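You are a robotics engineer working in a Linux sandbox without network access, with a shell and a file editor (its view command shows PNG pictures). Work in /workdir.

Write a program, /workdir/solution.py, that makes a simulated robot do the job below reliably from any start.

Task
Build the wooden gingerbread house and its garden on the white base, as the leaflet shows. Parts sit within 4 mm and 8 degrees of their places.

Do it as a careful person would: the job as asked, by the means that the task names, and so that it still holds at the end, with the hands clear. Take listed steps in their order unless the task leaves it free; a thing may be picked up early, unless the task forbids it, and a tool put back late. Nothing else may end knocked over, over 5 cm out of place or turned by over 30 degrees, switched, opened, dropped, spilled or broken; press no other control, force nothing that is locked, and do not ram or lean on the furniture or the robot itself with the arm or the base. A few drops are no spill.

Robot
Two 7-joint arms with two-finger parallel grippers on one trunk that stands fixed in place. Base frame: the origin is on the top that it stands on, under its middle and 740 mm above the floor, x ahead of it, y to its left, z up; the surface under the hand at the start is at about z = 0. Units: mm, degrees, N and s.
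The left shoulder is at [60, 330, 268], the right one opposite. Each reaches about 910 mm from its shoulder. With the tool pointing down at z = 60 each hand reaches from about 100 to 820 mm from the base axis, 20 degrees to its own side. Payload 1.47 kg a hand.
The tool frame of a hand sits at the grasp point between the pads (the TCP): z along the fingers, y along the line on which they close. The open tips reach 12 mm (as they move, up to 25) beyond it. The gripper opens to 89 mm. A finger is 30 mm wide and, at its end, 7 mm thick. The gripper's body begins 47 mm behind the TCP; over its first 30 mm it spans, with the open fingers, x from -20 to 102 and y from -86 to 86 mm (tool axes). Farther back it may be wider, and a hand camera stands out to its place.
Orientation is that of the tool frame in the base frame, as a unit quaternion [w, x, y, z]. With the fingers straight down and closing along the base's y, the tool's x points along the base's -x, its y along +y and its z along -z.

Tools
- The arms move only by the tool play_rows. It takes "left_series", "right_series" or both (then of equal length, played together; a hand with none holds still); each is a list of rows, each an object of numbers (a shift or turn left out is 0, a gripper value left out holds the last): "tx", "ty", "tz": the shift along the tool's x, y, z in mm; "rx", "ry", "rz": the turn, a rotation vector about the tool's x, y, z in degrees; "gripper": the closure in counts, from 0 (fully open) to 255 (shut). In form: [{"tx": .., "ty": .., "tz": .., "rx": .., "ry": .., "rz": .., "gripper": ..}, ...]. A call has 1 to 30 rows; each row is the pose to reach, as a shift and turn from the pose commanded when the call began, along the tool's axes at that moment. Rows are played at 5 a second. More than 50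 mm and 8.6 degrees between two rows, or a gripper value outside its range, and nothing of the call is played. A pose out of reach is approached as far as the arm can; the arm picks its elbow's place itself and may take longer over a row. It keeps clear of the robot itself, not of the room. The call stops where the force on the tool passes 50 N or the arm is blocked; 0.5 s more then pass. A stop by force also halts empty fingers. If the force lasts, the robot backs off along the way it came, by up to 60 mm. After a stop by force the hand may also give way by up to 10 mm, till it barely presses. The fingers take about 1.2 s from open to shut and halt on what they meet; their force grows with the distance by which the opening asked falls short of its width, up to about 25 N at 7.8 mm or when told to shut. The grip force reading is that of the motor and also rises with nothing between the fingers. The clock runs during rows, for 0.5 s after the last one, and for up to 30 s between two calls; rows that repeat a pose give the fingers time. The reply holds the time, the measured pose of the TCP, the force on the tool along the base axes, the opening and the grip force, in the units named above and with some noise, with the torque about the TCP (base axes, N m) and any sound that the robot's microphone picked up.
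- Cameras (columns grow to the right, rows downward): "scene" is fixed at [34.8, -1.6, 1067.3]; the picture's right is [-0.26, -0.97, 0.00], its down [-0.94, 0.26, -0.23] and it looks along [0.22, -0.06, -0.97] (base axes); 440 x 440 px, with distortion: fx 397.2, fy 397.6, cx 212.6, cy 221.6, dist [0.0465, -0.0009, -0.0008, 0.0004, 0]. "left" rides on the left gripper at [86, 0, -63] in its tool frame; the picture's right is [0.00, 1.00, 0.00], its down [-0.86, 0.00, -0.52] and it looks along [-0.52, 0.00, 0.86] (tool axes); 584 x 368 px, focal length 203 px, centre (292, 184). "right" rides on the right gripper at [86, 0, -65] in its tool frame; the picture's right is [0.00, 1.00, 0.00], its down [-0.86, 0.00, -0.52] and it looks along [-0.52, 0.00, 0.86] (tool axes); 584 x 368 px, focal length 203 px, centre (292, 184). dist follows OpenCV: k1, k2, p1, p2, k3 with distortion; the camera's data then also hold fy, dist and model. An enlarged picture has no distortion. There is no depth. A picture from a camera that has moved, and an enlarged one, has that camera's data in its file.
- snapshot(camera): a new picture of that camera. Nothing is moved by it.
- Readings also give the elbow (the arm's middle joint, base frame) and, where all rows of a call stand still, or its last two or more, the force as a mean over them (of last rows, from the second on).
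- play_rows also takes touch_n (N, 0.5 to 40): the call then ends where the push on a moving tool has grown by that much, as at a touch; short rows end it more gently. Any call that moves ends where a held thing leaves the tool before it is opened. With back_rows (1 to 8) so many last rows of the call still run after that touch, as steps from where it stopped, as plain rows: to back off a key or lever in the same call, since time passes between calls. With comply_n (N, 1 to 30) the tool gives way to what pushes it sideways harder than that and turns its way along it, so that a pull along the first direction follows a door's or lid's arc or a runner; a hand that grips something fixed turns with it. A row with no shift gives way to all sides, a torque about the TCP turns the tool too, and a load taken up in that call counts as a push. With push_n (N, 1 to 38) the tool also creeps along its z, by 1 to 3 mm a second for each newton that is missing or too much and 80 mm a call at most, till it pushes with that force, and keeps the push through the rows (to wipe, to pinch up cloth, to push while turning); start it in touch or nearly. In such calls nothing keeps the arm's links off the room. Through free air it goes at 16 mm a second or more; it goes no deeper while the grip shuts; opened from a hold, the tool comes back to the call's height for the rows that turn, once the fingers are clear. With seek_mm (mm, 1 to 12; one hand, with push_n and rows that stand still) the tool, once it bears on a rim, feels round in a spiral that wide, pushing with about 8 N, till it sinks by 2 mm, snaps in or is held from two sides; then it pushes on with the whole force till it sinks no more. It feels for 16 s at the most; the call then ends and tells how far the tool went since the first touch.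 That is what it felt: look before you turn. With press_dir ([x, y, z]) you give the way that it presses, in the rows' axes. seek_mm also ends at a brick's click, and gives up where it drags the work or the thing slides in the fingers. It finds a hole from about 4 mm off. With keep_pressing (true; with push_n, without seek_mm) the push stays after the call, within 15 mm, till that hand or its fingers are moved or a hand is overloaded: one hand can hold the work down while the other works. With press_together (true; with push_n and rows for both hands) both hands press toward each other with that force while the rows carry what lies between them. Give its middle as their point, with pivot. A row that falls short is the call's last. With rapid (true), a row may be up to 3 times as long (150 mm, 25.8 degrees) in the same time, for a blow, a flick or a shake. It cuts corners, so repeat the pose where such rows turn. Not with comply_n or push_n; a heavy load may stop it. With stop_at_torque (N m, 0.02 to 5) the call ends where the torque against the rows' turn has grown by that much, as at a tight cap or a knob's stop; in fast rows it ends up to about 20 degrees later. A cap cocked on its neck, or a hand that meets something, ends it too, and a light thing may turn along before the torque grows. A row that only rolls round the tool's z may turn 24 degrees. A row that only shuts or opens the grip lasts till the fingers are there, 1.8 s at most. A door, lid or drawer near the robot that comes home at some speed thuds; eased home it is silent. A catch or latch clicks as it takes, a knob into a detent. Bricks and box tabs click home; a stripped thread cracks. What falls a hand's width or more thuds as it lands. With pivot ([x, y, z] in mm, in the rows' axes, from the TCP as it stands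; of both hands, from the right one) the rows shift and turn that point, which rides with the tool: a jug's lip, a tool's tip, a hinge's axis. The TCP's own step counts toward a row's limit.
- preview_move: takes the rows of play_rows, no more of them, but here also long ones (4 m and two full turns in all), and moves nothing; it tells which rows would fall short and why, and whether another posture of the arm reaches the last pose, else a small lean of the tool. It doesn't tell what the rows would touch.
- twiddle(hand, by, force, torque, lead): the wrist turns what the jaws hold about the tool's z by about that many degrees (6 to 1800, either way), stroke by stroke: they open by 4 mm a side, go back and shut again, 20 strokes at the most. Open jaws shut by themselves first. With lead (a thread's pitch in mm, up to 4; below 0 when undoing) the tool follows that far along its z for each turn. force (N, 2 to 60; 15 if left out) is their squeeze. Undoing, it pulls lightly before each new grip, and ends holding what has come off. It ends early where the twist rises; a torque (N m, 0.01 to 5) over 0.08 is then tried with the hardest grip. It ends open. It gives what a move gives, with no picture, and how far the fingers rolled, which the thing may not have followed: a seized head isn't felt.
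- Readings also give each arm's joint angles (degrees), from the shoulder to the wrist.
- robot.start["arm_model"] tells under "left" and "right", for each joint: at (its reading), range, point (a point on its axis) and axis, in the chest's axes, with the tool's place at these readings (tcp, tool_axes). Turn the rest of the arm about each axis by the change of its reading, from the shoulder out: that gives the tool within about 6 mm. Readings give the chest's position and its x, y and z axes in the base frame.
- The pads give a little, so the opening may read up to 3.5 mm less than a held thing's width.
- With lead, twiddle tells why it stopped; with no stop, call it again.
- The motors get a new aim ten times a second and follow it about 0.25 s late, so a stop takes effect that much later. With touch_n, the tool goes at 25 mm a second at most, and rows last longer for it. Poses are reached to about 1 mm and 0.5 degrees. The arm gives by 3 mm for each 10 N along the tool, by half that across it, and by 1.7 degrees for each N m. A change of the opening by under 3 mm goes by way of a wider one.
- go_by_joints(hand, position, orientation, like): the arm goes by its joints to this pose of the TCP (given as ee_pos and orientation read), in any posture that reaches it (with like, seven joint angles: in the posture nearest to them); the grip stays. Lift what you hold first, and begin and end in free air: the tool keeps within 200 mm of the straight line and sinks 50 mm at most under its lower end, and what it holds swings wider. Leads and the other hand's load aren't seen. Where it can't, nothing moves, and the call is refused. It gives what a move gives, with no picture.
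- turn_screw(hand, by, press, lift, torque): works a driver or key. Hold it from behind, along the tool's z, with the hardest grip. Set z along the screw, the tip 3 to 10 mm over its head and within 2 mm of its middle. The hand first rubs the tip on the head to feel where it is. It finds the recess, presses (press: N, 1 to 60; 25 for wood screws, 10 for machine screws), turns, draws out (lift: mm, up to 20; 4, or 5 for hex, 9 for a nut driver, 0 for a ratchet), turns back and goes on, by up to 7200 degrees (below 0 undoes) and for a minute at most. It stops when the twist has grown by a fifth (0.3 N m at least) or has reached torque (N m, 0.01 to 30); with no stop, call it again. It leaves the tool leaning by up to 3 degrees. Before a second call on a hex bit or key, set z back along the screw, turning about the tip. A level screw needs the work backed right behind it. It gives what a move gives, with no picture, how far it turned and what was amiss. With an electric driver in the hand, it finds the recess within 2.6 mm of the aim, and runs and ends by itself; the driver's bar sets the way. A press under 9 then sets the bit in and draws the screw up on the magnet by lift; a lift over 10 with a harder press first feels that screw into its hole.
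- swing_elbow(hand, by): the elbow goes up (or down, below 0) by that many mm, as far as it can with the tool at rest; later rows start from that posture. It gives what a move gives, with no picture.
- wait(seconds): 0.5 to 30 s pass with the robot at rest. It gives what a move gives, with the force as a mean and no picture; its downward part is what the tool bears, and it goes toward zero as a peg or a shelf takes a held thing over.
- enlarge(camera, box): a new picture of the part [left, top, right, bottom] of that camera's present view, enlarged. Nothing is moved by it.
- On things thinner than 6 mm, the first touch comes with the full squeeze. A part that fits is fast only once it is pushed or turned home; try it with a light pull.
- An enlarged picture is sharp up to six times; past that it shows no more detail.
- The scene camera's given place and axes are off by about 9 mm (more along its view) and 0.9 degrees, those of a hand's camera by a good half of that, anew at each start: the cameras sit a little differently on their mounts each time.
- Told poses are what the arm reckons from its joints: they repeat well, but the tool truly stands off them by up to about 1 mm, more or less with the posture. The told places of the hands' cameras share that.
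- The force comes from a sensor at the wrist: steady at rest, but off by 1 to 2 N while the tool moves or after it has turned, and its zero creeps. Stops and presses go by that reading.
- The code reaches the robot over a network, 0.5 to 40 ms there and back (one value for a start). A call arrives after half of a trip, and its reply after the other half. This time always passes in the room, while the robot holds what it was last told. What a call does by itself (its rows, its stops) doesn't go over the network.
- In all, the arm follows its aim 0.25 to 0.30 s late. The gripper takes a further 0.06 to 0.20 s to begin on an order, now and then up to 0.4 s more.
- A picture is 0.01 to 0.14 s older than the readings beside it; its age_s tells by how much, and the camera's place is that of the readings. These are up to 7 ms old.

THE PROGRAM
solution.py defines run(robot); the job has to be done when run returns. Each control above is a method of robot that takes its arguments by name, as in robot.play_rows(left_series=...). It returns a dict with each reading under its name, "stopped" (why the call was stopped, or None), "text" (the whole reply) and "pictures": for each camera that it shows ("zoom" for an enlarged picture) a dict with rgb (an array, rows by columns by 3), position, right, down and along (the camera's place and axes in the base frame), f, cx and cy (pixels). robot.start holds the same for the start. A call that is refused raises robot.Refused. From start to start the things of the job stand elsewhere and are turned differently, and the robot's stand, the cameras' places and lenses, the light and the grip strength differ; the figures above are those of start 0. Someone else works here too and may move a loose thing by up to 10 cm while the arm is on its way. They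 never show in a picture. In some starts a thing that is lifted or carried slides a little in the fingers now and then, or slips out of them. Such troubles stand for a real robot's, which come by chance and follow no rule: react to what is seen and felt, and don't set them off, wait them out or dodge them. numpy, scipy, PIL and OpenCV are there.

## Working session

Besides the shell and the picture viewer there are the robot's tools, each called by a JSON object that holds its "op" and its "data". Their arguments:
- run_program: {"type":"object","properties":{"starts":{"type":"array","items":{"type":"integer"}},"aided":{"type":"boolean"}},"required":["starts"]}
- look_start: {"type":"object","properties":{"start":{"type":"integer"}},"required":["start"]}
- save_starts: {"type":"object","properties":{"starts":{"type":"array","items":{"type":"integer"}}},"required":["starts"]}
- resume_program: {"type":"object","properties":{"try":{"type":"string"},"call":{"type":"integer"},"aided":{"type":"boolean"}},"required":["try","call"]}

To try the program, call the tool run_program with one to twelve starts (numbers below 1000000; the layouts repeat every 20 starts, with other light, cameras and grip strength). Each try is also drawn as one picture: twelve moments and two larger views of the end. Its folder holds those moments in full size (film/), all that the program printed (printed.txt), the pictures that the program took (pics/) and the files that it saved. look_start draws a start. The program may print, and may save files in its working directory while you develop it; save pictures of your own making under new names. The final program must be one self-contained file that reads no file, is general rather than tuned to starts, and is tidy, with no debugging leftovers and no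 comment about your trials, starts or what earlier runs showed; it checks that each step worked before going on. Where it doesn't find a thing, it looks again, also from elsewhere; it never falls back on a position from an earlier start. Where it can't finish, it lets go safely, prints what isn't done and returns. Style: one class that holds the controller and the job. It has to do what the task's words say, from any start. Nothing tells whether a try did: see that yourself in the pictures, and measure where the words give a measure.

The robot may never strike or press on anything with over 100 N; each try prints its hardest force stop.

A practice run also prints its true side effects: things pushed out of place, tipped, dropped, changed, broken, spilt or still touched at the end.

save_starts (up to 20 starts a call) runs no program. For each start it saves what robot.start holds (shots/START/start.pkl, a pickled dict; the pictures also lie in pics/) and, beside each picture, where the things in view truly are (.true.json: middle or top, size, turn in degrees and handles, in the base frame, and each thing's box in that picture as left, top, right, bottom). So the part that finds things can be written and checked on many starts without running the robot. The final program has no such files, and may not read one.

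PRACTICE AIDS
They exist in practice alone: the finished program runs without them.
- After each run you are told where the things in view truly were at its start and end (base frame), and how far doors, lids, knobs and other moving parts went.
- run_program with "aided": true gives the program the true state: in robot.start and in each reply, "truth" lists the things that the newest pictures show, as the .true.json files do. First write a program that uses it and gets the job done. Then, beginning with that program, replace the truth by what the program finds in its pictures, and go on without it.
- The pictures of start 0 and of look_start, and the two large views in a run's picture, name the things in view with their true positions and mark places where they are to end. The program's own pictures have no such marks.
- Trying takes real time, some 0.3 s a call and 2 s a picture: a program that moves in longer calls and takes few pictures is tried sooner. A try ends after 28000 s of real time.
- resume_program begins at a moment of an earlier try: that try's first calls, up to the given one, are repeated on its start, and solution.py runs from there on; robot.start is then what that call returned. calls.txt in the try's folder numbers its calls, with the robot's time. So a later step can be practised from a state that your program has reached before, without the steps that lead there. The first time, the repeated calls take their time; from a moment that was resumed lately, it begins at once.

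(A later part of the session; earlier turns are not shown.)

```bash
cd /workdir; cat src/45_seats.py src/50_control.py src/60_find.py
```

```text
# How each part goes home: the length of its way from the first touch and, where a sharp foot must find a tight slot,
# the half size of that foot and the lean with which its corner goes first. The chimney has the slot, its peg the foot.
SEATS = {"side wall": (12, (62, 4), (2, 6)), "gable wall": (76,), "door": (12, (17, 4), (5, 6)), "figure": (12, (20, 4), (5, 6)),
         "tree base": (12, (20, 4), (5, 6)), "tree top": (54,), "roof panel": (14,), "ridge": (15,),
         "chimney": (14.4, (4, 4), (6, 6)), "candy post": (12,)}
HOVER, STAND_OFF, LIFT = 14, 75, 45


def entry_path(kind, goal, outward, margin):
    """The poses by which a part finds its way in; the first is just clear of the rim."""
    way, *tight = SEATS[kind]
    if not tight:
        return [goal @ shift(z=way + z) for z in (3, -5)]
    sides = np.where(outward[:2] > -1, 1, -1)
    corner, lean = tight[0] * sides, tight[1] * sides
    reach = margin * sides * (-1 if kind == "chimney" else 1)
    return [goal @ shift(*corner + reach * (x, y), way + z) @ spin((-share * lean[1], share * lean[0], 0)) @ shift(*-corner)
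            for x, y, z, share in ((-1, -1, 3, 1), (-1, -1, -1.8, 1), (-1, .8, -1.8, 1), (-.6, .5, -3, 1), (.8, .5, -3, 1),
                                   (.6, .4, -4, .3), (0, 0, -6, 0))]


class GingerbreadBuilder:
    """Drives the two arms and their cameras, and builds the house. A step that fails raises RuntimeError."""

    def __init__(self, robot):
        self.robot = robot
        self.reading, self.tool = {}, {}
        self.note(robot.start)
        self.aim = dict(self.tool)
        self.limits = np.array(robot.start["arm_model"]["right"]["range"])
        self.mount = {hand: inverse(self.tool[hand]) @ camera_pose(robot.start["pictures"][hand]) for hand in HANDS}
        self.balance = {hand: np.array([.93, 1, 1.08], np.float32) for hand in HANDS}
        self.held = dict.fromkeys(HANDS)
        self.things = []
        self.base = None
        self.left_limit = 495.0
        self.at_rest = True

    # ------------------------------------------------------------ readings

    def note(self, reply):
        self.reading.update(reply)
        for hand in HANDS:
            self.tool[hand] = shift(*reply[hand + "_ee_pos"])
            self.tool[hand][:3, :3] = Rotation.from_quat(np.roll(reply[hand + "_orientation"], -1)).as_matrix()
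        return reply["stopped"]

    def posture(self, hand):
        return np.array(self.reading[hand + "_joint angles"], float)

    def opening(self, hand):
        return float(np.clip(self.reading[hand + "_width"], 0, 89))

    def rest(self):
        if not self.at_rest:
            self.note(self.robot.wait(seconds=.5))
            self.at_rest = True

    def picture(self, hand, points=None, box=None):
        """A view from a hand's camera, enlarged to show these points or this box of pixels."""
        self.rest()
        whole = self.robot.start["pictures"][hand]
        size = np.array(whole["rgb"].shape[1::-1])
        if points is not None:
            expected = SimpleNamespace(pose=self.tool[hand] @ self.mount[hand], focal=whole["f"], centre=size / 2)
            places = np.clip(project(expected, points)[0], 0, size)
            half = size / 2 * np.clip((np.ptp(places, axis=0) / size).max() + .04, 1 / 6, 1)
            middle = np.clip((places.min(0) + places.max(0)) / 2, half, size - half)
            box = np.r_[middle - half, middle + half].round(2).tolist()
        if box is None:
            return self.view_of(hand, self.robot.snapshot(camera=hand)["pictures"][hand])
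        return self.view_of(hand, self.robot.enlarge(camera=hand, box=box)["pictures"]["zoom"])

    def view_of(self, hand, picture):
        boxes = [(self.tool[each], middle, half + .8) for each in HANDS
                 for middle, half in list(zip(*gripper_boxes(self.opening(each))))[:-2 if each == hand else None]]
        balls = [np.c_[arm_at(each, self.posture(each))[1][0], RADII][~ON_TOOL] for each in HANDS]
        return SimpleNamespace(
            hand=hand, whole=picture["f"] < 1.01 * self.robot.start["pictures"][hand]["f"], tool=self.tool[hand],
            pose=self.tool[hand] @ self.mount[hand], focal=picture["f"], balance=self.balance[hand],
            centre=np.array([picture["cx"], picture["cy"]]) - .5, size=np.array(picture["rgb"].shape[1::-1]),
            image=cv2.GaussianBlur(np.asarray(picture["rgb"], np.float32), (0, 0), .7), balls=np.vstack(balls + [MAST]),
            robot=joined(*[moved(dict(triangles=CUBE["triangles"] * half + middle, facing=CUBE["facing"]), pose)
                           for pose, middle, half in boxes]))

    # ------------------------------------------------------------ straight moves

    def play(self, hand, poses, **options):
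        """Moves the tool through these poses. Returns why it was stopped, or None."""
        begin, stopped = inverse(self.aim[hand]), None
        rows = [dict(zip(("tx", "ty", "tz", "rx", "ry", "rz"), steps(begin @ pose).tolist())) for pose in poses[:30]]
        stopped = self.note(self.robot.play_rows(**{hand + "_series": rows}, **options))
        self.at_rest = False
        self.aim[hand] = poses[len(rows) - 1]
        if stopped or length((self.aim[hand] - self.tool[hand])[:3, 3]) > 10:
            self.aim[hand] = self.tool[hand]
            stopped = stopped or "the arm fell short"
        return stopped if stopped or len(poses) <= 30 else self.play(hand, poses[30:], **options)

    def move(self, hand, *goals, pace=20.0, **options):
        """Moves in straight lines through some poses, by at most `pace` mm a row."""
        poses = [self.aim[hand]]
        for goal in goals:
            way = steps(inverse(poses[-1]) @ goal)
            count = int(max(length(way[:3]) / pace, length(way[3:]) / 8)) + 1
            poses += [poses[-1] @ nudge(way * (k + 1) / count) for k in range(count)]
        return self.play(hand, poses[1:], **options)

    def settle(self, hand):
        """In free air: takes up what the tool stands off its aim, so that the next move makes up for it."""
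        self.rest()
        miss = steps(inverse(self.aim[hand]) @ self.tool[hand])
        LOG("settle", miss)  #dev
        self.aim[hand] = self.tool[hand] @ nudge(-np.clip(miss / 2, -.2, .2))

    def grip(self, hand, opening):
        """Sets the fingers to an opening in mm; 0 shuts them with full force."""
        counts = round(float(np.interp(opening, (0, 8, 88.7), (255, 231, 0))))
        self.note(self.robot.play_rows(**{hand + "_series": [{"gripper": counts}] * 2}))

    # ------------------------------------------------------------ postures and long moves

    def standing(self, *without):
        """The known things that no hand holds."""
        left_out = [*without, *self.held.values()]
        return [thing for thing in self.things if thing.pose is not None and not any(thing is each for each in left_out)]

    def cloud(self, *without):
        return np.vstack([[(0, 0, 0)]] + [carry(thing.pose, CLOUDS[thing.kind]) for thing in self.standing(*without)])

    def room_gap(self, balls):
        """For rows of an arm's balls, the least gap to the room's side wall, the mast and the arm itself."""
        return np.min([self.left_limit - (balls[..., 1] + RADII).max(1), gap_between(balls, RADII, MAST[:, :3], MAST[:, 3]),
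                       gap_between(balls[:, -12:], RADII[-12:], balls[:, :7], RADII[:7]) + 10], 0)

    def rate_postures(self, hand, pose, tree):
        """The postures that reach a pose safely, and how awkward each is."""
        postures = postures_for(hand, pose)
        slack = np.minimum(postures - self.limits[:, 0], self.limits[:, 1] - postures).min(1, initial=99)
        chosen = (slack > 2) & (abs(postures[:, [0, 2, 4]]) < [150, 105, 125]).all(1) & (postures[:, 3] > 36)
        if not chosen.any():
            return postures[chosen], slack[chosen]
        postures, balls = postures[chosen], arm_at(hand, postures[chosen])[1]
        wrist = tree.query(balls[:, -12:-6], distance_upper_bound=100)[0] - RADII[-12:-6]
        gap = np.minimum(self.room_gap(balls), wrist.min(1))
        cost = (abs(postures) @ [0, 0, .3, 0, .2, 0, .05] + 3 * np.maximum(12 - slack[chosen], 0) + 2 * np.maximum(45 - gap, 0)
                + np.maximum(65 - postures[:, 3], 0) + 2 * np.clip(22 - postures[:, 5], 0, 30))
        return postures[gap > 12], cost[gap > 12]

    def choose_posture(self, hand, poses, tree, start=None):
        """The cost and the posture at the first of some poses, from which straight moves reach the others."""
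        postures, cost = self.rate_postures(hand, poses[0], tree)
        for pose in poses[1:]:
            later, later_cost = self.rate_postures(hand, pose, tree) if len(postures) else (postures, cost)
            change = length((postures[:, None] - later) * [.6, 1, .6, 1, 1, 1, 1])
            cost = cost + np.where(change < 60, later_cost + 2 * np.maximum(change - 25, 0), np.inf).min(1, initial=np.inf)
        change = abs(postures - (self.posture(hand) if start is None else start))
        cost = cost + .08 * change.max(1, initial=0) + .04 * change.sum(1)
        return (cost.min(), postures[cost.argmin()]) if np.isfinite(cost).any() else (np.inf, None)

    def way_is_free(self, hand, start, end, tree):
        """Whether the way by the joints keeps clear of everything, or at least as clear as its ends are."""
        poses, balls = arm_at(hand, np.linspace(start, end, int(abs(end - start).max() / 4) + 6))
        points, radii = balls[:, 8:], RADII[8:]
        if self.held[hand]:
            load = carry(self.held[hand].in_hand, thinned(CLOUDS[self.held[hand].kind], 20))
            points = np.hstack([points, [carry(pose, load) for pose in poses]])
            radii = np.r_[radii, np.full(len(load), 5)]
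        gaps = [((tree.query(points, distance_upper_bound=120)[0] - radii).min(1), 30),
                ((points[..., 2] - radii).min(1), 85), (self.room_gap(balls), 18),
                (gap_between(balls, RADII, arm_at(OTHER[hand], self.posture(OTHER[hand]))[1], RADII), 25)]
        return all(gap.min() >= min(wanted, gap[0] - 3, max(gap[-1] - 3, 0)) for gap, wanted in gaps)

    def raised(self, hand, posture, height, tree):
        postures, cost = self.rate_postures(hand, shift(z=height) @ arm_at(hand, posture)[0][0], tree)
        return [postures[np.argmin(cost + length(postures - posture))]] if len(postures) and height else []

    def find_way(self, hand, end):
        """Postures to go through, or None."""
        start, tree = self.posture(hand), cKDTree(self.cloud())
        middle = np.array([(start[0] + start[2] + end[0] + end[2]) / 2, -8, 0, 105, 0, 83, (start[6] + end[6]) / 2])
        for between in ([], [middle]):
            for up, down in ((0, 0), (60, 0), (0, 60), (60, 60), (130, 0), (130, 60), (60, 130), (170, 170)):
                way = [start, *self.raised(hand, start, up, tree), *between, *self.raised(hand, end, down, tree), end]
                if all(self.way_is_free(hand, a, b, tree) for a, b in zip(way, way[1:])):
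                    return way[1:]
        return None

    def follow(self, hand, way):
        for posture in way:
            pose = arm_at(hand, posture)[0][0]
            try:
                stopped = self.note(self.robot.go_by_joints(
                    hand=hand, position=pose[:3, 3].tolist(), like=posture.tolist(),
                    orientation=np.roll(Rotation.from_matrix(pose[:3, :3]).as_quat(), 1).tolist()))
            except self.robot.Refused as refusal:
                raise RuntimeError(f"the {hand} arm can't go there: {refusal}") from None
            self.at_rest = False
            self.aim[hand] = self.tool[hand] if stopped else pose
            if stopped:
                raise RuntimeError(stopped)

    def make_room(self, hand, postures):
        """Swings the other arm aside if it is in the way of these postures of this one."""
        other, balls = OTHER[hand], arm_at(hand, postures)[1]
        if gap_between(balls, RADII, arm_at(other, self.posture(other))[1], RADII).min() > 40:
            return
        spots = [np.array([swing, -15, 0, 118, 0, 77, self.posture(other)[6]]) for swing in range(10, -61, -10)]
        gaps = [min(gap_between(balls, RADII, there, RADII).min(), 70) if self.room_gap(there)[0] > 20 else -np.inf
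                for spot in spots for there in [arm_at(other, spot)[1]]]
        for index in np.argsort(np.negative(gaps), kind="stable"):
            way = self.find_way(other, spots[index]) if gaps[index] > 0 else None
            if way:
                return self.follow(other, way)

    def travel(self, hand, posture):
        self.make_room(hand, np.linspace(self.posture(hand), posture, 9)[1:])
        way = self.find_way(hand, posture)
        if not way:
            raise RuntimeError(f"no free way for the {hand} arm")
        self.follow(hand, way)

    # ------------------------------------------------------------ finding things

    def scenery(self, *without):
        """The placed shapes of the known things, held ones included."""
        held = [moved(SHAPES[part.kind], self.tool[hand] @ part.in_hand) for hand, part in self.held.items()
                if part and not any(part is each for each in without)]
        return held + [moved(SHAPES[thing.kind], thing.pose) for thing in self.standing(*without)]

    def discover(self, kind, views):
        """Fits for the unknown things of this kind that the views show, the best first."""
        shape, others = LOOKS[kind], self.scenery()
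        floors = () if kind in FURNITURE else ("rack", "tray") if kind == "ridge" else ("rack", "tray", "base")
        solid_things = [thing for thing in self.standing() if thing.kind not in floors]
        taken = [carry(thing.pose, CLOUDS[thing.kind]) for thing in solid_things]
        yaws = (-120, -60) if kind in ("tray", "leaflet") else (0, 360)
        seeds = [(score, pose @ rest, view) for view in views if view.whole for rest in RESTS[kind]
                 for score, pose in search(view, moved(shape, rest), taken, yaws)]
        fits = []
        for _, pose, view in sorted(seeds, key=lambda seed: -seed[0])[:4 if kind in FURNITURE else 24]:
            about = shift(*carry(pose, shape["edge"].mean(0)))
            if kind in FURNITURE:
                fits.append(fit_shape(shape, pose, [view], others, (6, 6, 4, .4, .4, 3), about))
            else:
                ray = unit(view.pose[:3, 3] - about[:3, 3])
                about = about @ spin(np.degrees(np.cross((0, 0, 1), ray)))
                fits.append(fit_shape(shape, shift(*4 * ray) @ pose, views, others, (3, 3, 12, 8, 8, 8), about))
        found = []
        for fit in sorted(fits, key=lambda fit: -fit.score):
            fit.kind = kind
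            if all(overlap(fit, each) < .3 for each in found + solid_things):
                found.append(fit)
        return found

    def polish(self, fit, views):
        """A small part may lie otherwise than it first seemed: tries all its resting poses about the same middle."""
        kind, middle, others, tried = fit.kind, carry(fit.pose, MIDDLES[fit.kind]), self.scenery(), []
        for rest, yaw in itertools.product(RESTS[kind] * (len(RESTS[kind]) > 1), range(0, 360, 30)):
            pose = turn("z", yaw) @ rest
            pivot = (0, 0, 49) if kind == "candy post" else MIDDLES[kind]
            pose = shift(*carry(fit.pose, pivot) - carry(pose, pivot)) @ pose
            if all(misfit(kind, pose, each)[1] > 10 for each in tried):
                tried.append(pose)
                other = fit_shape(SHAPES[kind], pose, views, others, (4, 4, 6, 6, 6, 12), shift(*middle))
                other.kind = kind
                fit = max(fit, other, key=lambda each: each.score)
        return fit

    def add(self, kind, pose):
        self.things.append(SimpleNamespace(kind=kind, pose=pose, in_hand=None, goal=None))
        return self.things[-1]

    def go(self, hand, *poses):
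        """Goes by the joints to the first pose, in a posture from which straight moves reach the others."""
        posture = self.choose_posture(hand, poses, cKDTree(self.cloud()))[1]
        if posture is None:
            raise RuntimeError(f"the {hand} arm doesn't reach there")
        self.travel(hand, posture)

    def overview(self, hand, x, y, height=360):
        self.go(hand, shift(x, y, height) @ DOWN)
        return [self.picture(hand)] + [self.picture(hand, box=[left, top, left + 260, top + 164])
                                       for left in (32, 292) for top in (0, 150)]

    def calibrate(self, hand):
        """Finds how the camera sits on the hand, from views of the base, which lies flat on the table."""
        sightings, (x, y) = [], self.base.pose[:2, 3]
        heading = np.degrees(np.arctan2(y - SHOULDER[1] * MIRROR[hand][1], x - SHOULDER[0]))
        for yaw in (-135, -45, 45, 135):
            try:
                self.go(hand, shift(x, y, 230) @ turn("z", heading + yaw) @ DOWN)
            except RuntimeError:
                continue
            view = self.picture(hand, carry(self.base.pose, HULLS["base"] * 1.1))
            fit = fit_shape(SHAPES["base"], self.base.pose, [view], [], (9, 9, 6, .6, .6, 1.5), self.base.pose)
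            fit = fit_shape(SHAPES["base"], fit.pose, [view], [], (2, 2, 3, .6, .6, .5), fit.pose)
            SHOW("cal", [view], "base", fit)  #dev
            if fit.score > .5:
                weight = np.linalg.inv(np.linalg.cholesky(fit.doubt + np.diag([.1, .1, .1, .04, .04, .04]) ** 2))
                sightings.append((view.pose, inverse(view.pose) @ fit.pose, weight))

        def base_pose(guess):
            return flat(self.base.pose) @ nudge(guess[6:])

        def misses(guess):
            return np.concatenate([weight @ steps(inverse(base_pose(guess)) @ told @ nudge(guess[:6]) @ seen)
                                   for told, seen, weight in sightings] + [guess / (4, 4, 6, .4, .4, .4, 99, 99, .7, .15, .15, 99)])

        solution = least_squares(misses, np.zeros(12))
        LOG("cal", hand, len(sightings), solution.x, abs(solution.fun).max())  #dev
        if len(sightings) < 2 or abs(solution.fun).max() > 6:
            raise RuntimeError("the views of the base don't agree")
        self.mount[hand], self.base.pose = self.mount[hand] @ nudge(solution.x[:6]), base_pose(solution.x)

    def survey(self):
        right = self.overview("right", 400, -400) + self.overview("right", 400, -110)
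        self.balance["right"][:] = white_balance(right[5].image)
        self.base = self.add("base", flat(self.discover("base", right[5:])[0].pose))
        self.add("leaflet", flat(self.discover("leaflet", right[5:])[0].pose))
        self.calibrate("right")
        left = self.overview("left", 400, 330) + self.overview("left", 400, 40)
        self.balance["left"][:] = white_balance(left[5].image)
        self.calibrate("left")
        for view in right + left:
            view.pose = view.tool @ self.mount[view.hand]
        KEEP("survey", right + left)  #dev
        rack = self.add("rack", flat(self.discover("rack", left)[0].pose))
        self.left_limit = max(self.left_limit, rack.pose[1, 3] + 250)
        for kind, pose in RACK:
            self.add(kind, rack.pose @ pose)
        self.add("tray", flat(self.discover("tray", right)[0].pose))
        for kind in ("roof panel", "ridge", "candy post", "chimney"):
            for fit in self.discover(kind, right + left[5:])[:sum(each == kind for each, _ in STEPS)]:
                self.add(kind, self.polish(fit, right + left[5:]).pose)
                LOG(kind, fit.score, self.things[-1].pose[:3, 3])  #dev
```

```bash
cd /workdir; cat src/70_plan.py src/80_job.py src/90_run.py tools/hooks.py tools/dev.py tools/show.py tools/t_plan.py tools/t_find.py tools/par.sh
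```

```text
    # ------------------------------------------------------------ planning

    def station(self, hand, kind, pose, grasp, scene, placing):
        """The best way to reach a grasp on a part at this pose, or at one that looks the same; None if there is none."""
        best = None
        for index, twin in enumerate(SYMMETRIES[kind]):
            tool = pose @ twin @ grasp
            if tool[2, 2] > -.35:
                continue
            gaps = {spare: min(gripper_gap(tool @ shift(z=-back), GRIPS[kind][2] + spare, scene.near) for back in (0, 35))
                    for spare in ([7] if placing else [20, 9])}
            spare = max(gaps, key=lambda each: min(gaps[each], 4))
            if gaps[spare] < 1.2:
                continue
            if placing:
                hover = pose @ twin @ shift(z=SEATS[kind][0] + HOVER) @ grasp
                poses = [shift(z=30) @ hover @ shift(z=-30), tool, tool @ shift(z=-55)]
            else:
                poses = [tool @ shift(z=-STAND_OFF), tool, shift(z=LIFT) @ tool]
            key = hand, index, grasp[:3, :3].tobytes()
            if key not in scene.costs:
                scene.costs[key] = self.choose_posture(hand, poses, scene.tree)[0]
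            cost = scene.costs[key] / 3 + 10 * max(5 - gaps[spare], 0) + 10 * (spare == 9) + 40 * (1 + tool[2, 2])
            if cost < (best.cost if best else np.inf):
                best = SimpleNamespace(cost=cost, pose=pose @ twin, poses=poses, opening=GRIPS[kind][2] + spare)
        return best

    def scene_at(self, pose, part):
        points = self.cloud(part)
        return SimpleNamespace(near=points[length(points - pose[:3, 3]) < 260], tree=cKDTree(points), costs={})

    def plan(self, part, goal, hands=HANDS):
        """The hand and the grasp that take a part to a goal most easily, or None."""
        pose, best = part.pose, None
        if part.kind == "candy post":
            pose = pose @ turn("z", np.degrees(np.arctan2(pose[2, 1], pose[2, 0])))
        source, target = self.scene_at(pose, part), self.scene_at(goal, part)
        for options, hand in itertools.product(grasps_of(part.kind), hands):
            for cost, grasp in options:
                if best and cost > best.cost - 10:
                    break
                place = self.station(hand, part.kind, goal, grasp, target, True)
                pick = place and self.station(hand, part.kind, pose, grasp, source, False)
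                if pick and cost + pick.cost + place.cost < (best.cost if best else np.inf):
                    best = SimpleNamespace(cost=cost + pick.cost + place.cost, hand=hand, part=part, grasp=grasp, pick=pick, place=place)
        return best

    # ------------------------------------------------------------ measuring

    def look_at(self, hand, thing, spread, views=None, starts=24):
        """Fits a thing anew in a close view, or in the given ones."""
        self.rest()
        pose = self.tool[hand] @ thing.in_hand if self.held[hand] is thing else thing.pose
        hull = MIDDLES[thing.kind] + (HULLS[thing.kind] - MIDDLES[thing.kind]) * 1.2
        views = views or [self.picture(hand, carry(pose, hull))]
        about = shift(*carry(pose, (0, 0, GRIPS[thing.kind][0])))
        about[:3, :3] = (self.tool[hand] if self.held[hand] is thing else pose)[:3, :3]
        fit = fit_shape(SHAPES[thing.kind], pose, views, self.scenery(thing), spread, about, starts)
        SHOW("held" if self.held[hand] is thing else "look", views, thing.kind, fit, self.scenery(thing), pose, about)  #dev
        return fit

    def measure_hold(self, hand):
        """Measures how the held part sits in the fingers, in which it may have slid."""
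        part = self.held[hand]
        self.rest()
        hull = MIDDLES[part.kind] + (HULLS[part.kind] - MIDDLES[part.kind]) * 1.3
        views = [self.picture(hand, carry(self.tool[hand] @ part.in_hand, hull))]
        near = self.look_at(hand, part, (1, .7, .7, .4, .7, .4), views)
        far = self.look_at(hand, part, (6, .7, 6, .5, 6, .5), views, 200)
        part.in_hand = inverse(self.tool[hand]) @ (far if far.score > near.score + .04 else near).pose

    def built(self):
        return [self.base] + [thing for thing in self.standing() if thing.goal is not None]

    def find_site(self, hand, anchors, views):
        """Measures where the base and what is built on it stand, by these of their things."""
        shape = joined(*[moved(SHAPES[thing.kind], inverse(self.base.pose) @ thing.pose) for thing in anchors])
        about = shift(*np.mean([thing.pose[:3, 3] for thing in anchors], 0) - self.base.pose[:3, 3]) @ self.base.pose
        fit = fit_shape(shape, self.base.pose, views, self.scenery(*anchors), (2.5, 2.5, 1.5, .3, .3, .8), about)
        SHOW("site", views, shape, fit, self.scenery(*anchors), self.base.pose, about)  #dev
        if fit.score < .4:
            raise RuntimeError("the base isn't where it was")
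        change = fit.pose @ inverse(self.base.pose)
        for thing in self.built():
            thing.pose = change @ thing.pose

    # ------------------------------------------------------------ picking and placing

    def pick(self, plan):
        hand, part = plan.hand, plan.part
        self.grip(hand, plan.pick.opening + 30)
        self.go(hand, *plan.pick.poses)
        part.pose = plan.pick.pose
        spread = (3, 3, 1, .7, .3, 1) if part.kind in PLATES else (4, 4, 4, 4, 4, 4)
        fit = self.look_at(hand, part, spread)
        if fit.score < .3:
            raise RuntimeError(f"the {part.kind} isn't where it was")
        part.pose = fit.pose
        self.move(hand, part.pose @ plan.grasp @ shift(z=-36))
        part.pose = self.look_at(hand, part, np.minimum(spread, 1.5)).pose
        self.grip(hand, plan.pick.opening)
        self.settle(hand)
        if self.move(hand, part.pose @ plan.grasp @ shift(z=-30), part.pose @ plan.grasp, pace=3, touch_n=5):
            raise RuntimeError(f"the hand met something on its way to the {part.kind}")
        self.grip(hand, 0)
        self.rest()
        LOG("grasp", steps(inverse(self.aim[hand]) @ self.tool[hand]), STATE(self, hand))  #dev
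        if abs(self.opening(hand) - GRIPS[part.kind][2]) > 3.5:
            raise RuntimeError(f"the fingers didn't get hold of the {part.kind}")
        part.in_hand, self.held[hand] = inverse(self.tool[hand]) @ part.pose, part
        self.move(hand, shift(z=16) @ self.aim[hand], pace=4)
        self.move(hand, shift(z=LIFT - 16) @ self.aim[hand], pace=15)
        self.measure_hold(hand)

    def seat(self, hand, part, goal, margin):
        """Feels the part into its place. Returns whether it is home."""
        def height():
            return (inverse(goal) @ self.tool[hand] @ part.in_hand)[2, 3]

        way = SEATS[part.kind][0]
        path = [pose @ inverse(part.in_hand)
                for pose in entry_path(part.kind, goal, -(inverse(goal) @ self.base.pose @ HOUSE)[:3, 3], margin)]
        self.move(hand, path[0], pace=8)
        self.settle(hand)
        stopped = self.move(hand, *path[1:], pace=1, touch_n=6)
        LOG("entry", bool(stopped), steps(inverse(goal) @ self.tool[hand] @ part.in_hand), STATE(self, hand))  #dev
        if not stopped and height() < way - 3:
            if way > 20:
                stopped = self.move(hand, goal @ shift(z=5) @ inverse(part.in_hand), pace=2.5, touch_n=6)
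            stopped = self.move(hand, goal @ shift(z=-7) @ inverse(part.in_hand), pace=1, touch_n=6)
            LOG("home", bool(stopped), steps(inverse(goal) @ self.tool[hand] @ part.in_hand), STATE(self, hand))  #dev
            if height() < 2.5:
                return True
        self.move(hand, shift(*goal[:3, 2] * (way + HOVER - height())) @ self.tool[hand], pace=4)
        return False

    def place(self, plan, goal):
        hand, part = plan.hand, plan.part
        self.go(hand, *plan.place.poses)
        twin = inverse(self.base.pose) @ nearest_twin(part.kind, self.base.pose @ goal, plan.place.pose)
        anchors = ([self.base] if SEATS[part.kind][0] == 12 else
                   [thing for thing in self.built() if thing.kind == "ridge" or part.kind != "chimney"])
        for margin in (1.2, 1.8, 1.2):
            self.move(hand, self.base.pose @ twin @ shift(z=SEATS[part.kind][0] + HOVER) @ inverse(part.in_hand), pace=15)
            self.measure_hold(hand)
            views = [self.picture(hand, carry(self.base.pose, HULLS["base"])),
                     self.picture(hand, carry(self.base.pose @ twin, HULLS[part.kind] * 1.5))]
            self.find_site(hand, anchors, views)
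            SAVE(self, "hover")  #dev
            if self.seat(hand, part, self.base.pose @ twin, margin):
                break
        else:
            raise RuntimeError(f"the {part.kind} doesn't go in")
        part.pose, part.goal, self.held[hand] = self.base.pose @ twin, goal, None
        self.grip(hand, plan.place.opening)
        self.move(hand, self.aim[hand] @ shift(z=-55), pace=10)
        self.grip(hand, 60)
        views = [self.picture(hand, carry(self.base.pose, HULLS["base"]))]
        self.find_site(hand, [thing for thing in self.built() if thing is not part], views)
        part.pose = self.look_at(hand, part, (1.5, 1.5, 1.5, 1.5, 1.5, 1.5)).pose
        LOG("placed", part.kind, steps(inverse(self.base.pose @ twin) @ part.pose))  #dev

    def build(self):
        if not self.things:
            self.survey()
        for kind, goal in STEPS[len(self.built()) - 1:]:
            SAVE(self, "step")  #dev
            plans = [self.plan(part, self.base.pose @ goal) for part in self.standing() if part.kind == kind and part.goal is None]
            plan = min(filter(None, plans), key=lambda each: each.cost)
            LOG("=====", kind, plan.hand, plan.cost, steps(plan.grasp))  #dev
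            self.pick(plan)
            self.place(plan, goal)


def run(robot):
    GingerbreadBuilder(robot).build()


# ======== dev hooks
import pickle,os,time,traceback
np.set_printoptions(suppress=True,precision=2,linewidth=200)
DEV=SimpleNamespace(calls=0,n=0,time=0,t0=time.time())
def _f(x): return '%.2f'%x if isinstance(x,(float,np.floating)) else '['+' '.join('%.2f'%v for v in x.ravel())+']' if isinstance(x,np.ndarray) else str(x)
def LOG(*a):
    with open('log.txt','a') as f: f.write('%d %.0fs '%(DEV.calls,DEV.time)+' '.join(map(_f,a))+'\n')
def STATE(b,h): return 'F%s M%s w%.1f'%(b.reading[h+'_force'],b.reading[h+'_moment'],b.reading[h+'_width'])
def _pack(v): return dict(vars(v),image=v.raw,raw=None)
def KEEP(name,views,/,**k): pickle.dump(([_pack(v) for v in views],k),open(name+'.pkl','wb'))
def SHOW(tag,views,shape,fit,others=(),prior=None,about=None):
    DEV.n+=1; name=shape if isinstance(shape,str) else 'site'; sh=SHAPES[shape] if isinstance(shape,str) else shape
    LOG('#%d'%DEV.n,tag,name,'%.2f(%.2f %.2f) n%d'%(fit.score,fit.outline,fit.skin,fit.points),'' if prior is None else steps(inverse(about)@fit.pose@inverse(prior)@about))
    b=DEV.b
    KEEP('f%03d'%DEV.n,views,tag=tag,name=name,shape=None if isinstance(shape,str) else sh,pose=fit.pose,prior=prior,about=about,doubt=fit.doubt,tool=dict(b.tool),
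         things=[(t.kind,t.pose) for t in b.standing()]+[(p.kind,b.tool[h]@p.in_hand) for h,p in b.held.items() if p])
def SAVE(b,tag):
    LOG('save',tag); pickle.dump({k:v for k,v in vars(b).items() if k not in('robot','reading','view_of')},open('state%d.pkl'%DEV.calls,'wb'))
class Spy:
    def __init__(s,r): s._r=r; s.start=r.start; s.Refused=r.Refused
    def __getattr__(s,n):
        def call(**k):
            DEV.calls+=1; r=getattr(s._r,n)(**k); DEV.time=r.get('time',DEV.time)
            if r.get('stopped') and 'touch_n' not in k: LOG('STOP',n,r['stopped'][:100])
            snd=[l for l in r['text'].split('\n') if 'sound' in l.lower() or 'thud' in l]
            if snd: LOG('SOUND',snd,[x for x in r if x not in s.start])
            if r.get('truth'): DEV.truth=r['truth']
            return r
        return call
def run(robot):
    spy=Spy(robot)
    if RESUME:
        spy.start=dict(pickle.load(open(os.path.dirname(RESUME)+'/start.pkl','rb')))
    pickle.dump(spy.start,open('start.pkl','wb'))
    b=DEV.b=GingerbreadBuilder(spy); vo=b.view_of
    def view_of(h,p):
        v=vo(h,p); v.raw=np.asarray(p['rgb'],np.uint8); return v
    b.view_of=view_of
    if RESUME:
        vars(b).update(pickle.load(open(RESUME,'rb'))); DEV.calls=int(RESUME.split('state')[-1][:-4]); b.at_rest=False; b.rest()
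    try: globals().get('experiment',GingerbreadBuilder.build)(b)
    except Exception: print(traceback.format_exc()[-200:]); LOG('CRASH',traceback.format_exc())
    LOG('end, real %.0f s'%(time.time()-DEV.t0))
import sys,glob,pickle,json,time
sys.path.insert(0,'/workdir/tools')
for f in sorted(glob.glob('/workdir/src/[0-8]*.py')): exec(compile(open(f).read(),f,'exec')) if not f.split('/')[-1].startswith(('5','6','7','8')) else None
_c=''.join(open(f).read() for f in sorted(glob.glob('/workdir/src/[5-8]*.py')))
open('/tmp/_cls.py','w').write(_c); exec(compile(_c,'/tmp/_cls.py','exec'))
from tile import tile
from PIL import Image
np.set_printoptions(suppress=True,precision=2,linewidth=170)
def load(f): return pickle.load(open(f,'rb'))
KIND={'snow base':'base','toy door':'door','cookie figure':'figure','icing ridge':'ridge','wall board':'rack','roof board':'tray','gingerbread house leaflet':'leaflet'}
def kind_of(t): return KIND.get(t['name'],t['name'])
def true_pose(t):
    return shift(*t['centre'])@turn('z',t['yaw'])@shift(*-MIDDLES[kind_of(t)])
def mkview(d):
    v=SimpleNamespace(**d); v.raw=d['image']; v.whole=d['focal']<210; v.image=cv2.GaussianBlur(np.asarray(d['image'],np.float32),(0,0),.7); return v
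def survey(s):
    views,truth=load(f'/workdir/data/s{s}.pkl'); return [mkview(d) for d in views],[t for t in truth if kind_of(t) in SHAPES]
def overlay(v,placed,others=(),k=2,crop=True,pad=25,size=None,cols=((0,255,255),(255,0,255),(0,255,0))):
    es=[edges_in(v,p,list(others),np.eye(4)) for p in placed]
    allp=np.vstack([e.places for e in es]+[np.zeros((0,2))])
    if crop and len(allp):
        lo=np.maximum(allp.min(0)-pad,0).astype(int); hi=np.minimum(allp.max(0)+pad,v.size).astype(int)
    else: lo=np.array([0,0]); hi=v.size
    if size: k=size/max(hi-lo)
    raw=v.raw if hasattr(v,'raw') else np.clip(v.image,0,255).astype(np.uint8)
    im=cv2.resize(np.ascontiguousarray(raw[lo[1]:hi[1],lo[0]:hi[0]]),None,fx=k,fy=k,interpolation=cv2.INTER_CUBIC)
    for i,e in enumerate(es):
        for p in e.places:
            q=((p-lo+.5)*k-.5)
            cv2.circle(im,tuple((q*16).round().astype(int).tolist()),10,cols[i%len(cols)],-1,cv2.LINE_AA,4)
    return im
def balance_from(v,pose):
    sh=moved(SHAPES['base'],pose); pts=sh['skin'][(sh['paint']==WHITE)&(sh['outward'][:,2]>.9)]
    c=pixels_at(v.image,project(v,pts[in_sight(v,pts,[])])[0]); return np.median(c[:,1:2]/c,0)
def balanced(s):
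    views,truth=survey(s); P=true_pose([t for t in truth if kind_of(t)=='base'][0])
    b={v.hand:balance_from(v,P) for v in views if v.tag[-3:]=='110' and v.focal<250}
    for v in views: v.balance=b[v.hand]
    return views,truth
def blank():
    b=GingerbreadBuilder.__new__(GingerbreadBuilder); b.things=[]; b.held=dict.fromkeys(HANDS); return b
def rough_cal(views,truth):
    from scipy.optimize import least_squares
    for h in HANDS:
        obs=[]
        for v in views:
            if v.hand!=h: continue
            for t in truth:
                k=kind_of(t)
                if k in('base','roof panel','side wall') and t['tilt']==0:
                    P=true_pose(t); r=fit_shape(SHAPES[k],P,[v],[],[6,6,4,.5,.5,1],P)
                    if r.score>.5 and r.points>200:
                        pts=some(SHAPES[k]['edge'],20); obs.append((v,carry(P,pts),project(v,carry(r.pose,pts))[0]))
        f=lambda x: np.concatenate([(project(SimpleNamespace(pose=v.told@nudge(x),focal=v.focal,centre=v.centre),a)[0]-b).ravel() for v,a,b in obs]+[x/[2,2,2,.2,.2,.2]])
        x=least_squares(f,np.zeros(6),loss='soft_l1').x
        for v in views:
            if v.hand==h: v.pose=v.told@nudge(x)
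def LOG(*a): pass
SHOW=KEEP=SAVE=STATE=LOG
def record(run,n):
    vs,k=load(f'/workdir/runs/{run}/f{n:03d}.pkl'); k=SimpleNamespace(**k); k.views=[mkview(d) for d in vs]
    k.shape=SHAPES[k.name] if k.shape is None else k.shape
    k.others=[moved(SHAPES[q],P) for q,P in k.things if not ((q==k.name or k.name=='site' and q=='base') and length((P-k.pose)[:3,3])<15)]
    return k
def world(s,upto=0):
    b=GingerbreadBuilder(SimpleNamespace(start=load(f'/workdir/shots/{s}/start.pkl')))
    truth=[t for t in load(f'/workdir/data/truth{s}.pkl') if kind_of(t) in SHAPES]; found=load(f'/workdir/data/found{s}.pkl')
    for t in truth:
        k=kind_of(t); P=true_pose(t)
        if t['tilt']>1 or k=='leaflet': P=min([f for f in found if f.kind==k],key=lambda f:length(carry(f.pose,MIDDLES[k])-t['centre'])).pose
        th=b.add(k,flat(P) if k in FURNITURE else P)
        if k=='base': b.base=th
    if not any(t.kind=='rack' for t in b.things): b.add('rack',flat([f for f in found if f.kind=='rack'][0].pose))
    b.left_limit=max(495,[t for t in b.things if t.kind=='rack'][0].pose[1,3]+250)
    for k,G in STEPS[:upto]:
        t=[t for t in b.things if t.kind==k and t.goal is None][0]; t.pose=b.base.pose@G; t.goal=G
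    return b
exec(open('/workdir/tools/dev.py').read())
run=sys.argv[1]; size=int(sys.argv[2]); ims=[]; lab=[]
for n in map(int,sys.argv[3:]):
    k=record(run,n)
    for v in k.views[-2:]: ims.append(overlay(v,[moved(k.shape,k.pose)],k.others,size=size,crop=False)); lab.append(f'{n} {k.tag} {k.name}')
tile(ims,'/workdir/v/a.png',labels=lab)
exec(open('/workdir/tools/dev.py').read())
for s in map(int,sys.argv[1:]):
    b=GingerbreadBuilder(SimpleNamespace(start=load(f'/workdir/shots/{s}/start.pkl')))
    b.things=load(f'/workdir/data/found{s}.pkl'); base,rack=b.things[:2]; out=[]; t0=time.time()
    for t in b.things[:4]: t.pose=shift(*t.pose[:2,3])@turn('z',np.degrees(np.arctan2(t.pose[1,0],t.pose[0,0])))
    b.things+=[SimpleNamespace(kind=k,pose=rack.pose@P) for k,P in RACK]
    b.left_limit=max(495,rack.pose[1,3]+250); done=[]
    for k,G in STEPS:
        ps=[b.plan(t,base.pose@G) for t in b.things if t.kind==k and not any(t is d for d in done)]
        ok=[p for p in ps if p]
        if not ok:
            t=[t for t in b.things if t.kind==k and not any(t is d for d in done)][0]; out.append(k[:4].upper()+' NONE')
        else:
            p=min(ok,key=lambda p:p.cost); t=p.part
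            out.append('%s %s%.0f:%.0f'%(k[:2],p.hand[0].upper(),np.degrees(np.arccos(min(-p.grasp[2,2],1))),p.cost))
        t.pose=base.pose@G; done.append(t)
    print(s,' '.join(out),'%.0fs'%(time.time()-t0),flush=True)
exec(open('/workdir/tools/dev.py').read())
for s in map(int,sys.argv[1:]):
    views,truth=survey(s); out=[]; b=blank()
    bal={v.hand:white_balance(v.image) for v in views if v.tag[-3:]=='110' and v.whole}
    for v in views: v.balance=bal[v.hand]
    views=[v for v in views if v.tag!='base']; t0=time.time()
    for k in ('base','rack','tray','leaflet','roof panel','ridge','candy post','chimney'):
        vs=[v for v in views if not( k not in('base','rack','leaflet') and v.tag=='left400' or k=='rack' and v.hand=='right' or k in('base','leaflet') and '400' in v.tag or k=='tray' and v.hand=='left')]
        F=b.discover(k,vs); n=1+(k in('roof panel','candy post')); F[:n]=[b.polish(f,vs) for f in F[:n]]
        if k=='base': rough_cal(views,truth)
        T=[np.array(t['centre']) for t in truth if kind_of(t)==k]
        d=lambda P: min([length((carry(P,MIDDLES[k])-c)) for c in T],default=-1)
        out.append('%s %s/%.2f'%(k[:4],','.join('%.2f(%.0f)'%(f.score,d(f.pose)) for f in F[:n]),F[n].score if len(F)>n else 0))
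        b.things+=[SimpleNamespace(kind=k,pose=f.pose) for f in F[:n]]
        if k=='rack': b.things+=[SimpleNamespace(kind=q,pose=F[0].pose@P) for q,P in RACK]
    pickle.dump([t for t in b.things if t.kind not in PLATES],open(f'/workdir/data/found{s}.pkl','wb'))
    print(s,'|'.join(out).replace('0.','.'),'%.0fs'%(time.time()-t0),flush=True)
#!/bin/bash
# par.sh script  a b c ... : runs on two cores
export OMP_NUM_THREADS=1 OPENBLAS_NUM_THREADS=1; f=$1; shift; A=(); B=(); i=0
for x in "$@"; do if ((i%2)); then B+=($x); else A+=($x); fi; i=$((i+1)); done
python3 $f ${A[@]} >/tmp/o1 2>&1 & python3 $f ${B[@]} >/tmp/o2 2>&1; wait; cat /tmp/o1 /tmp/o2
```

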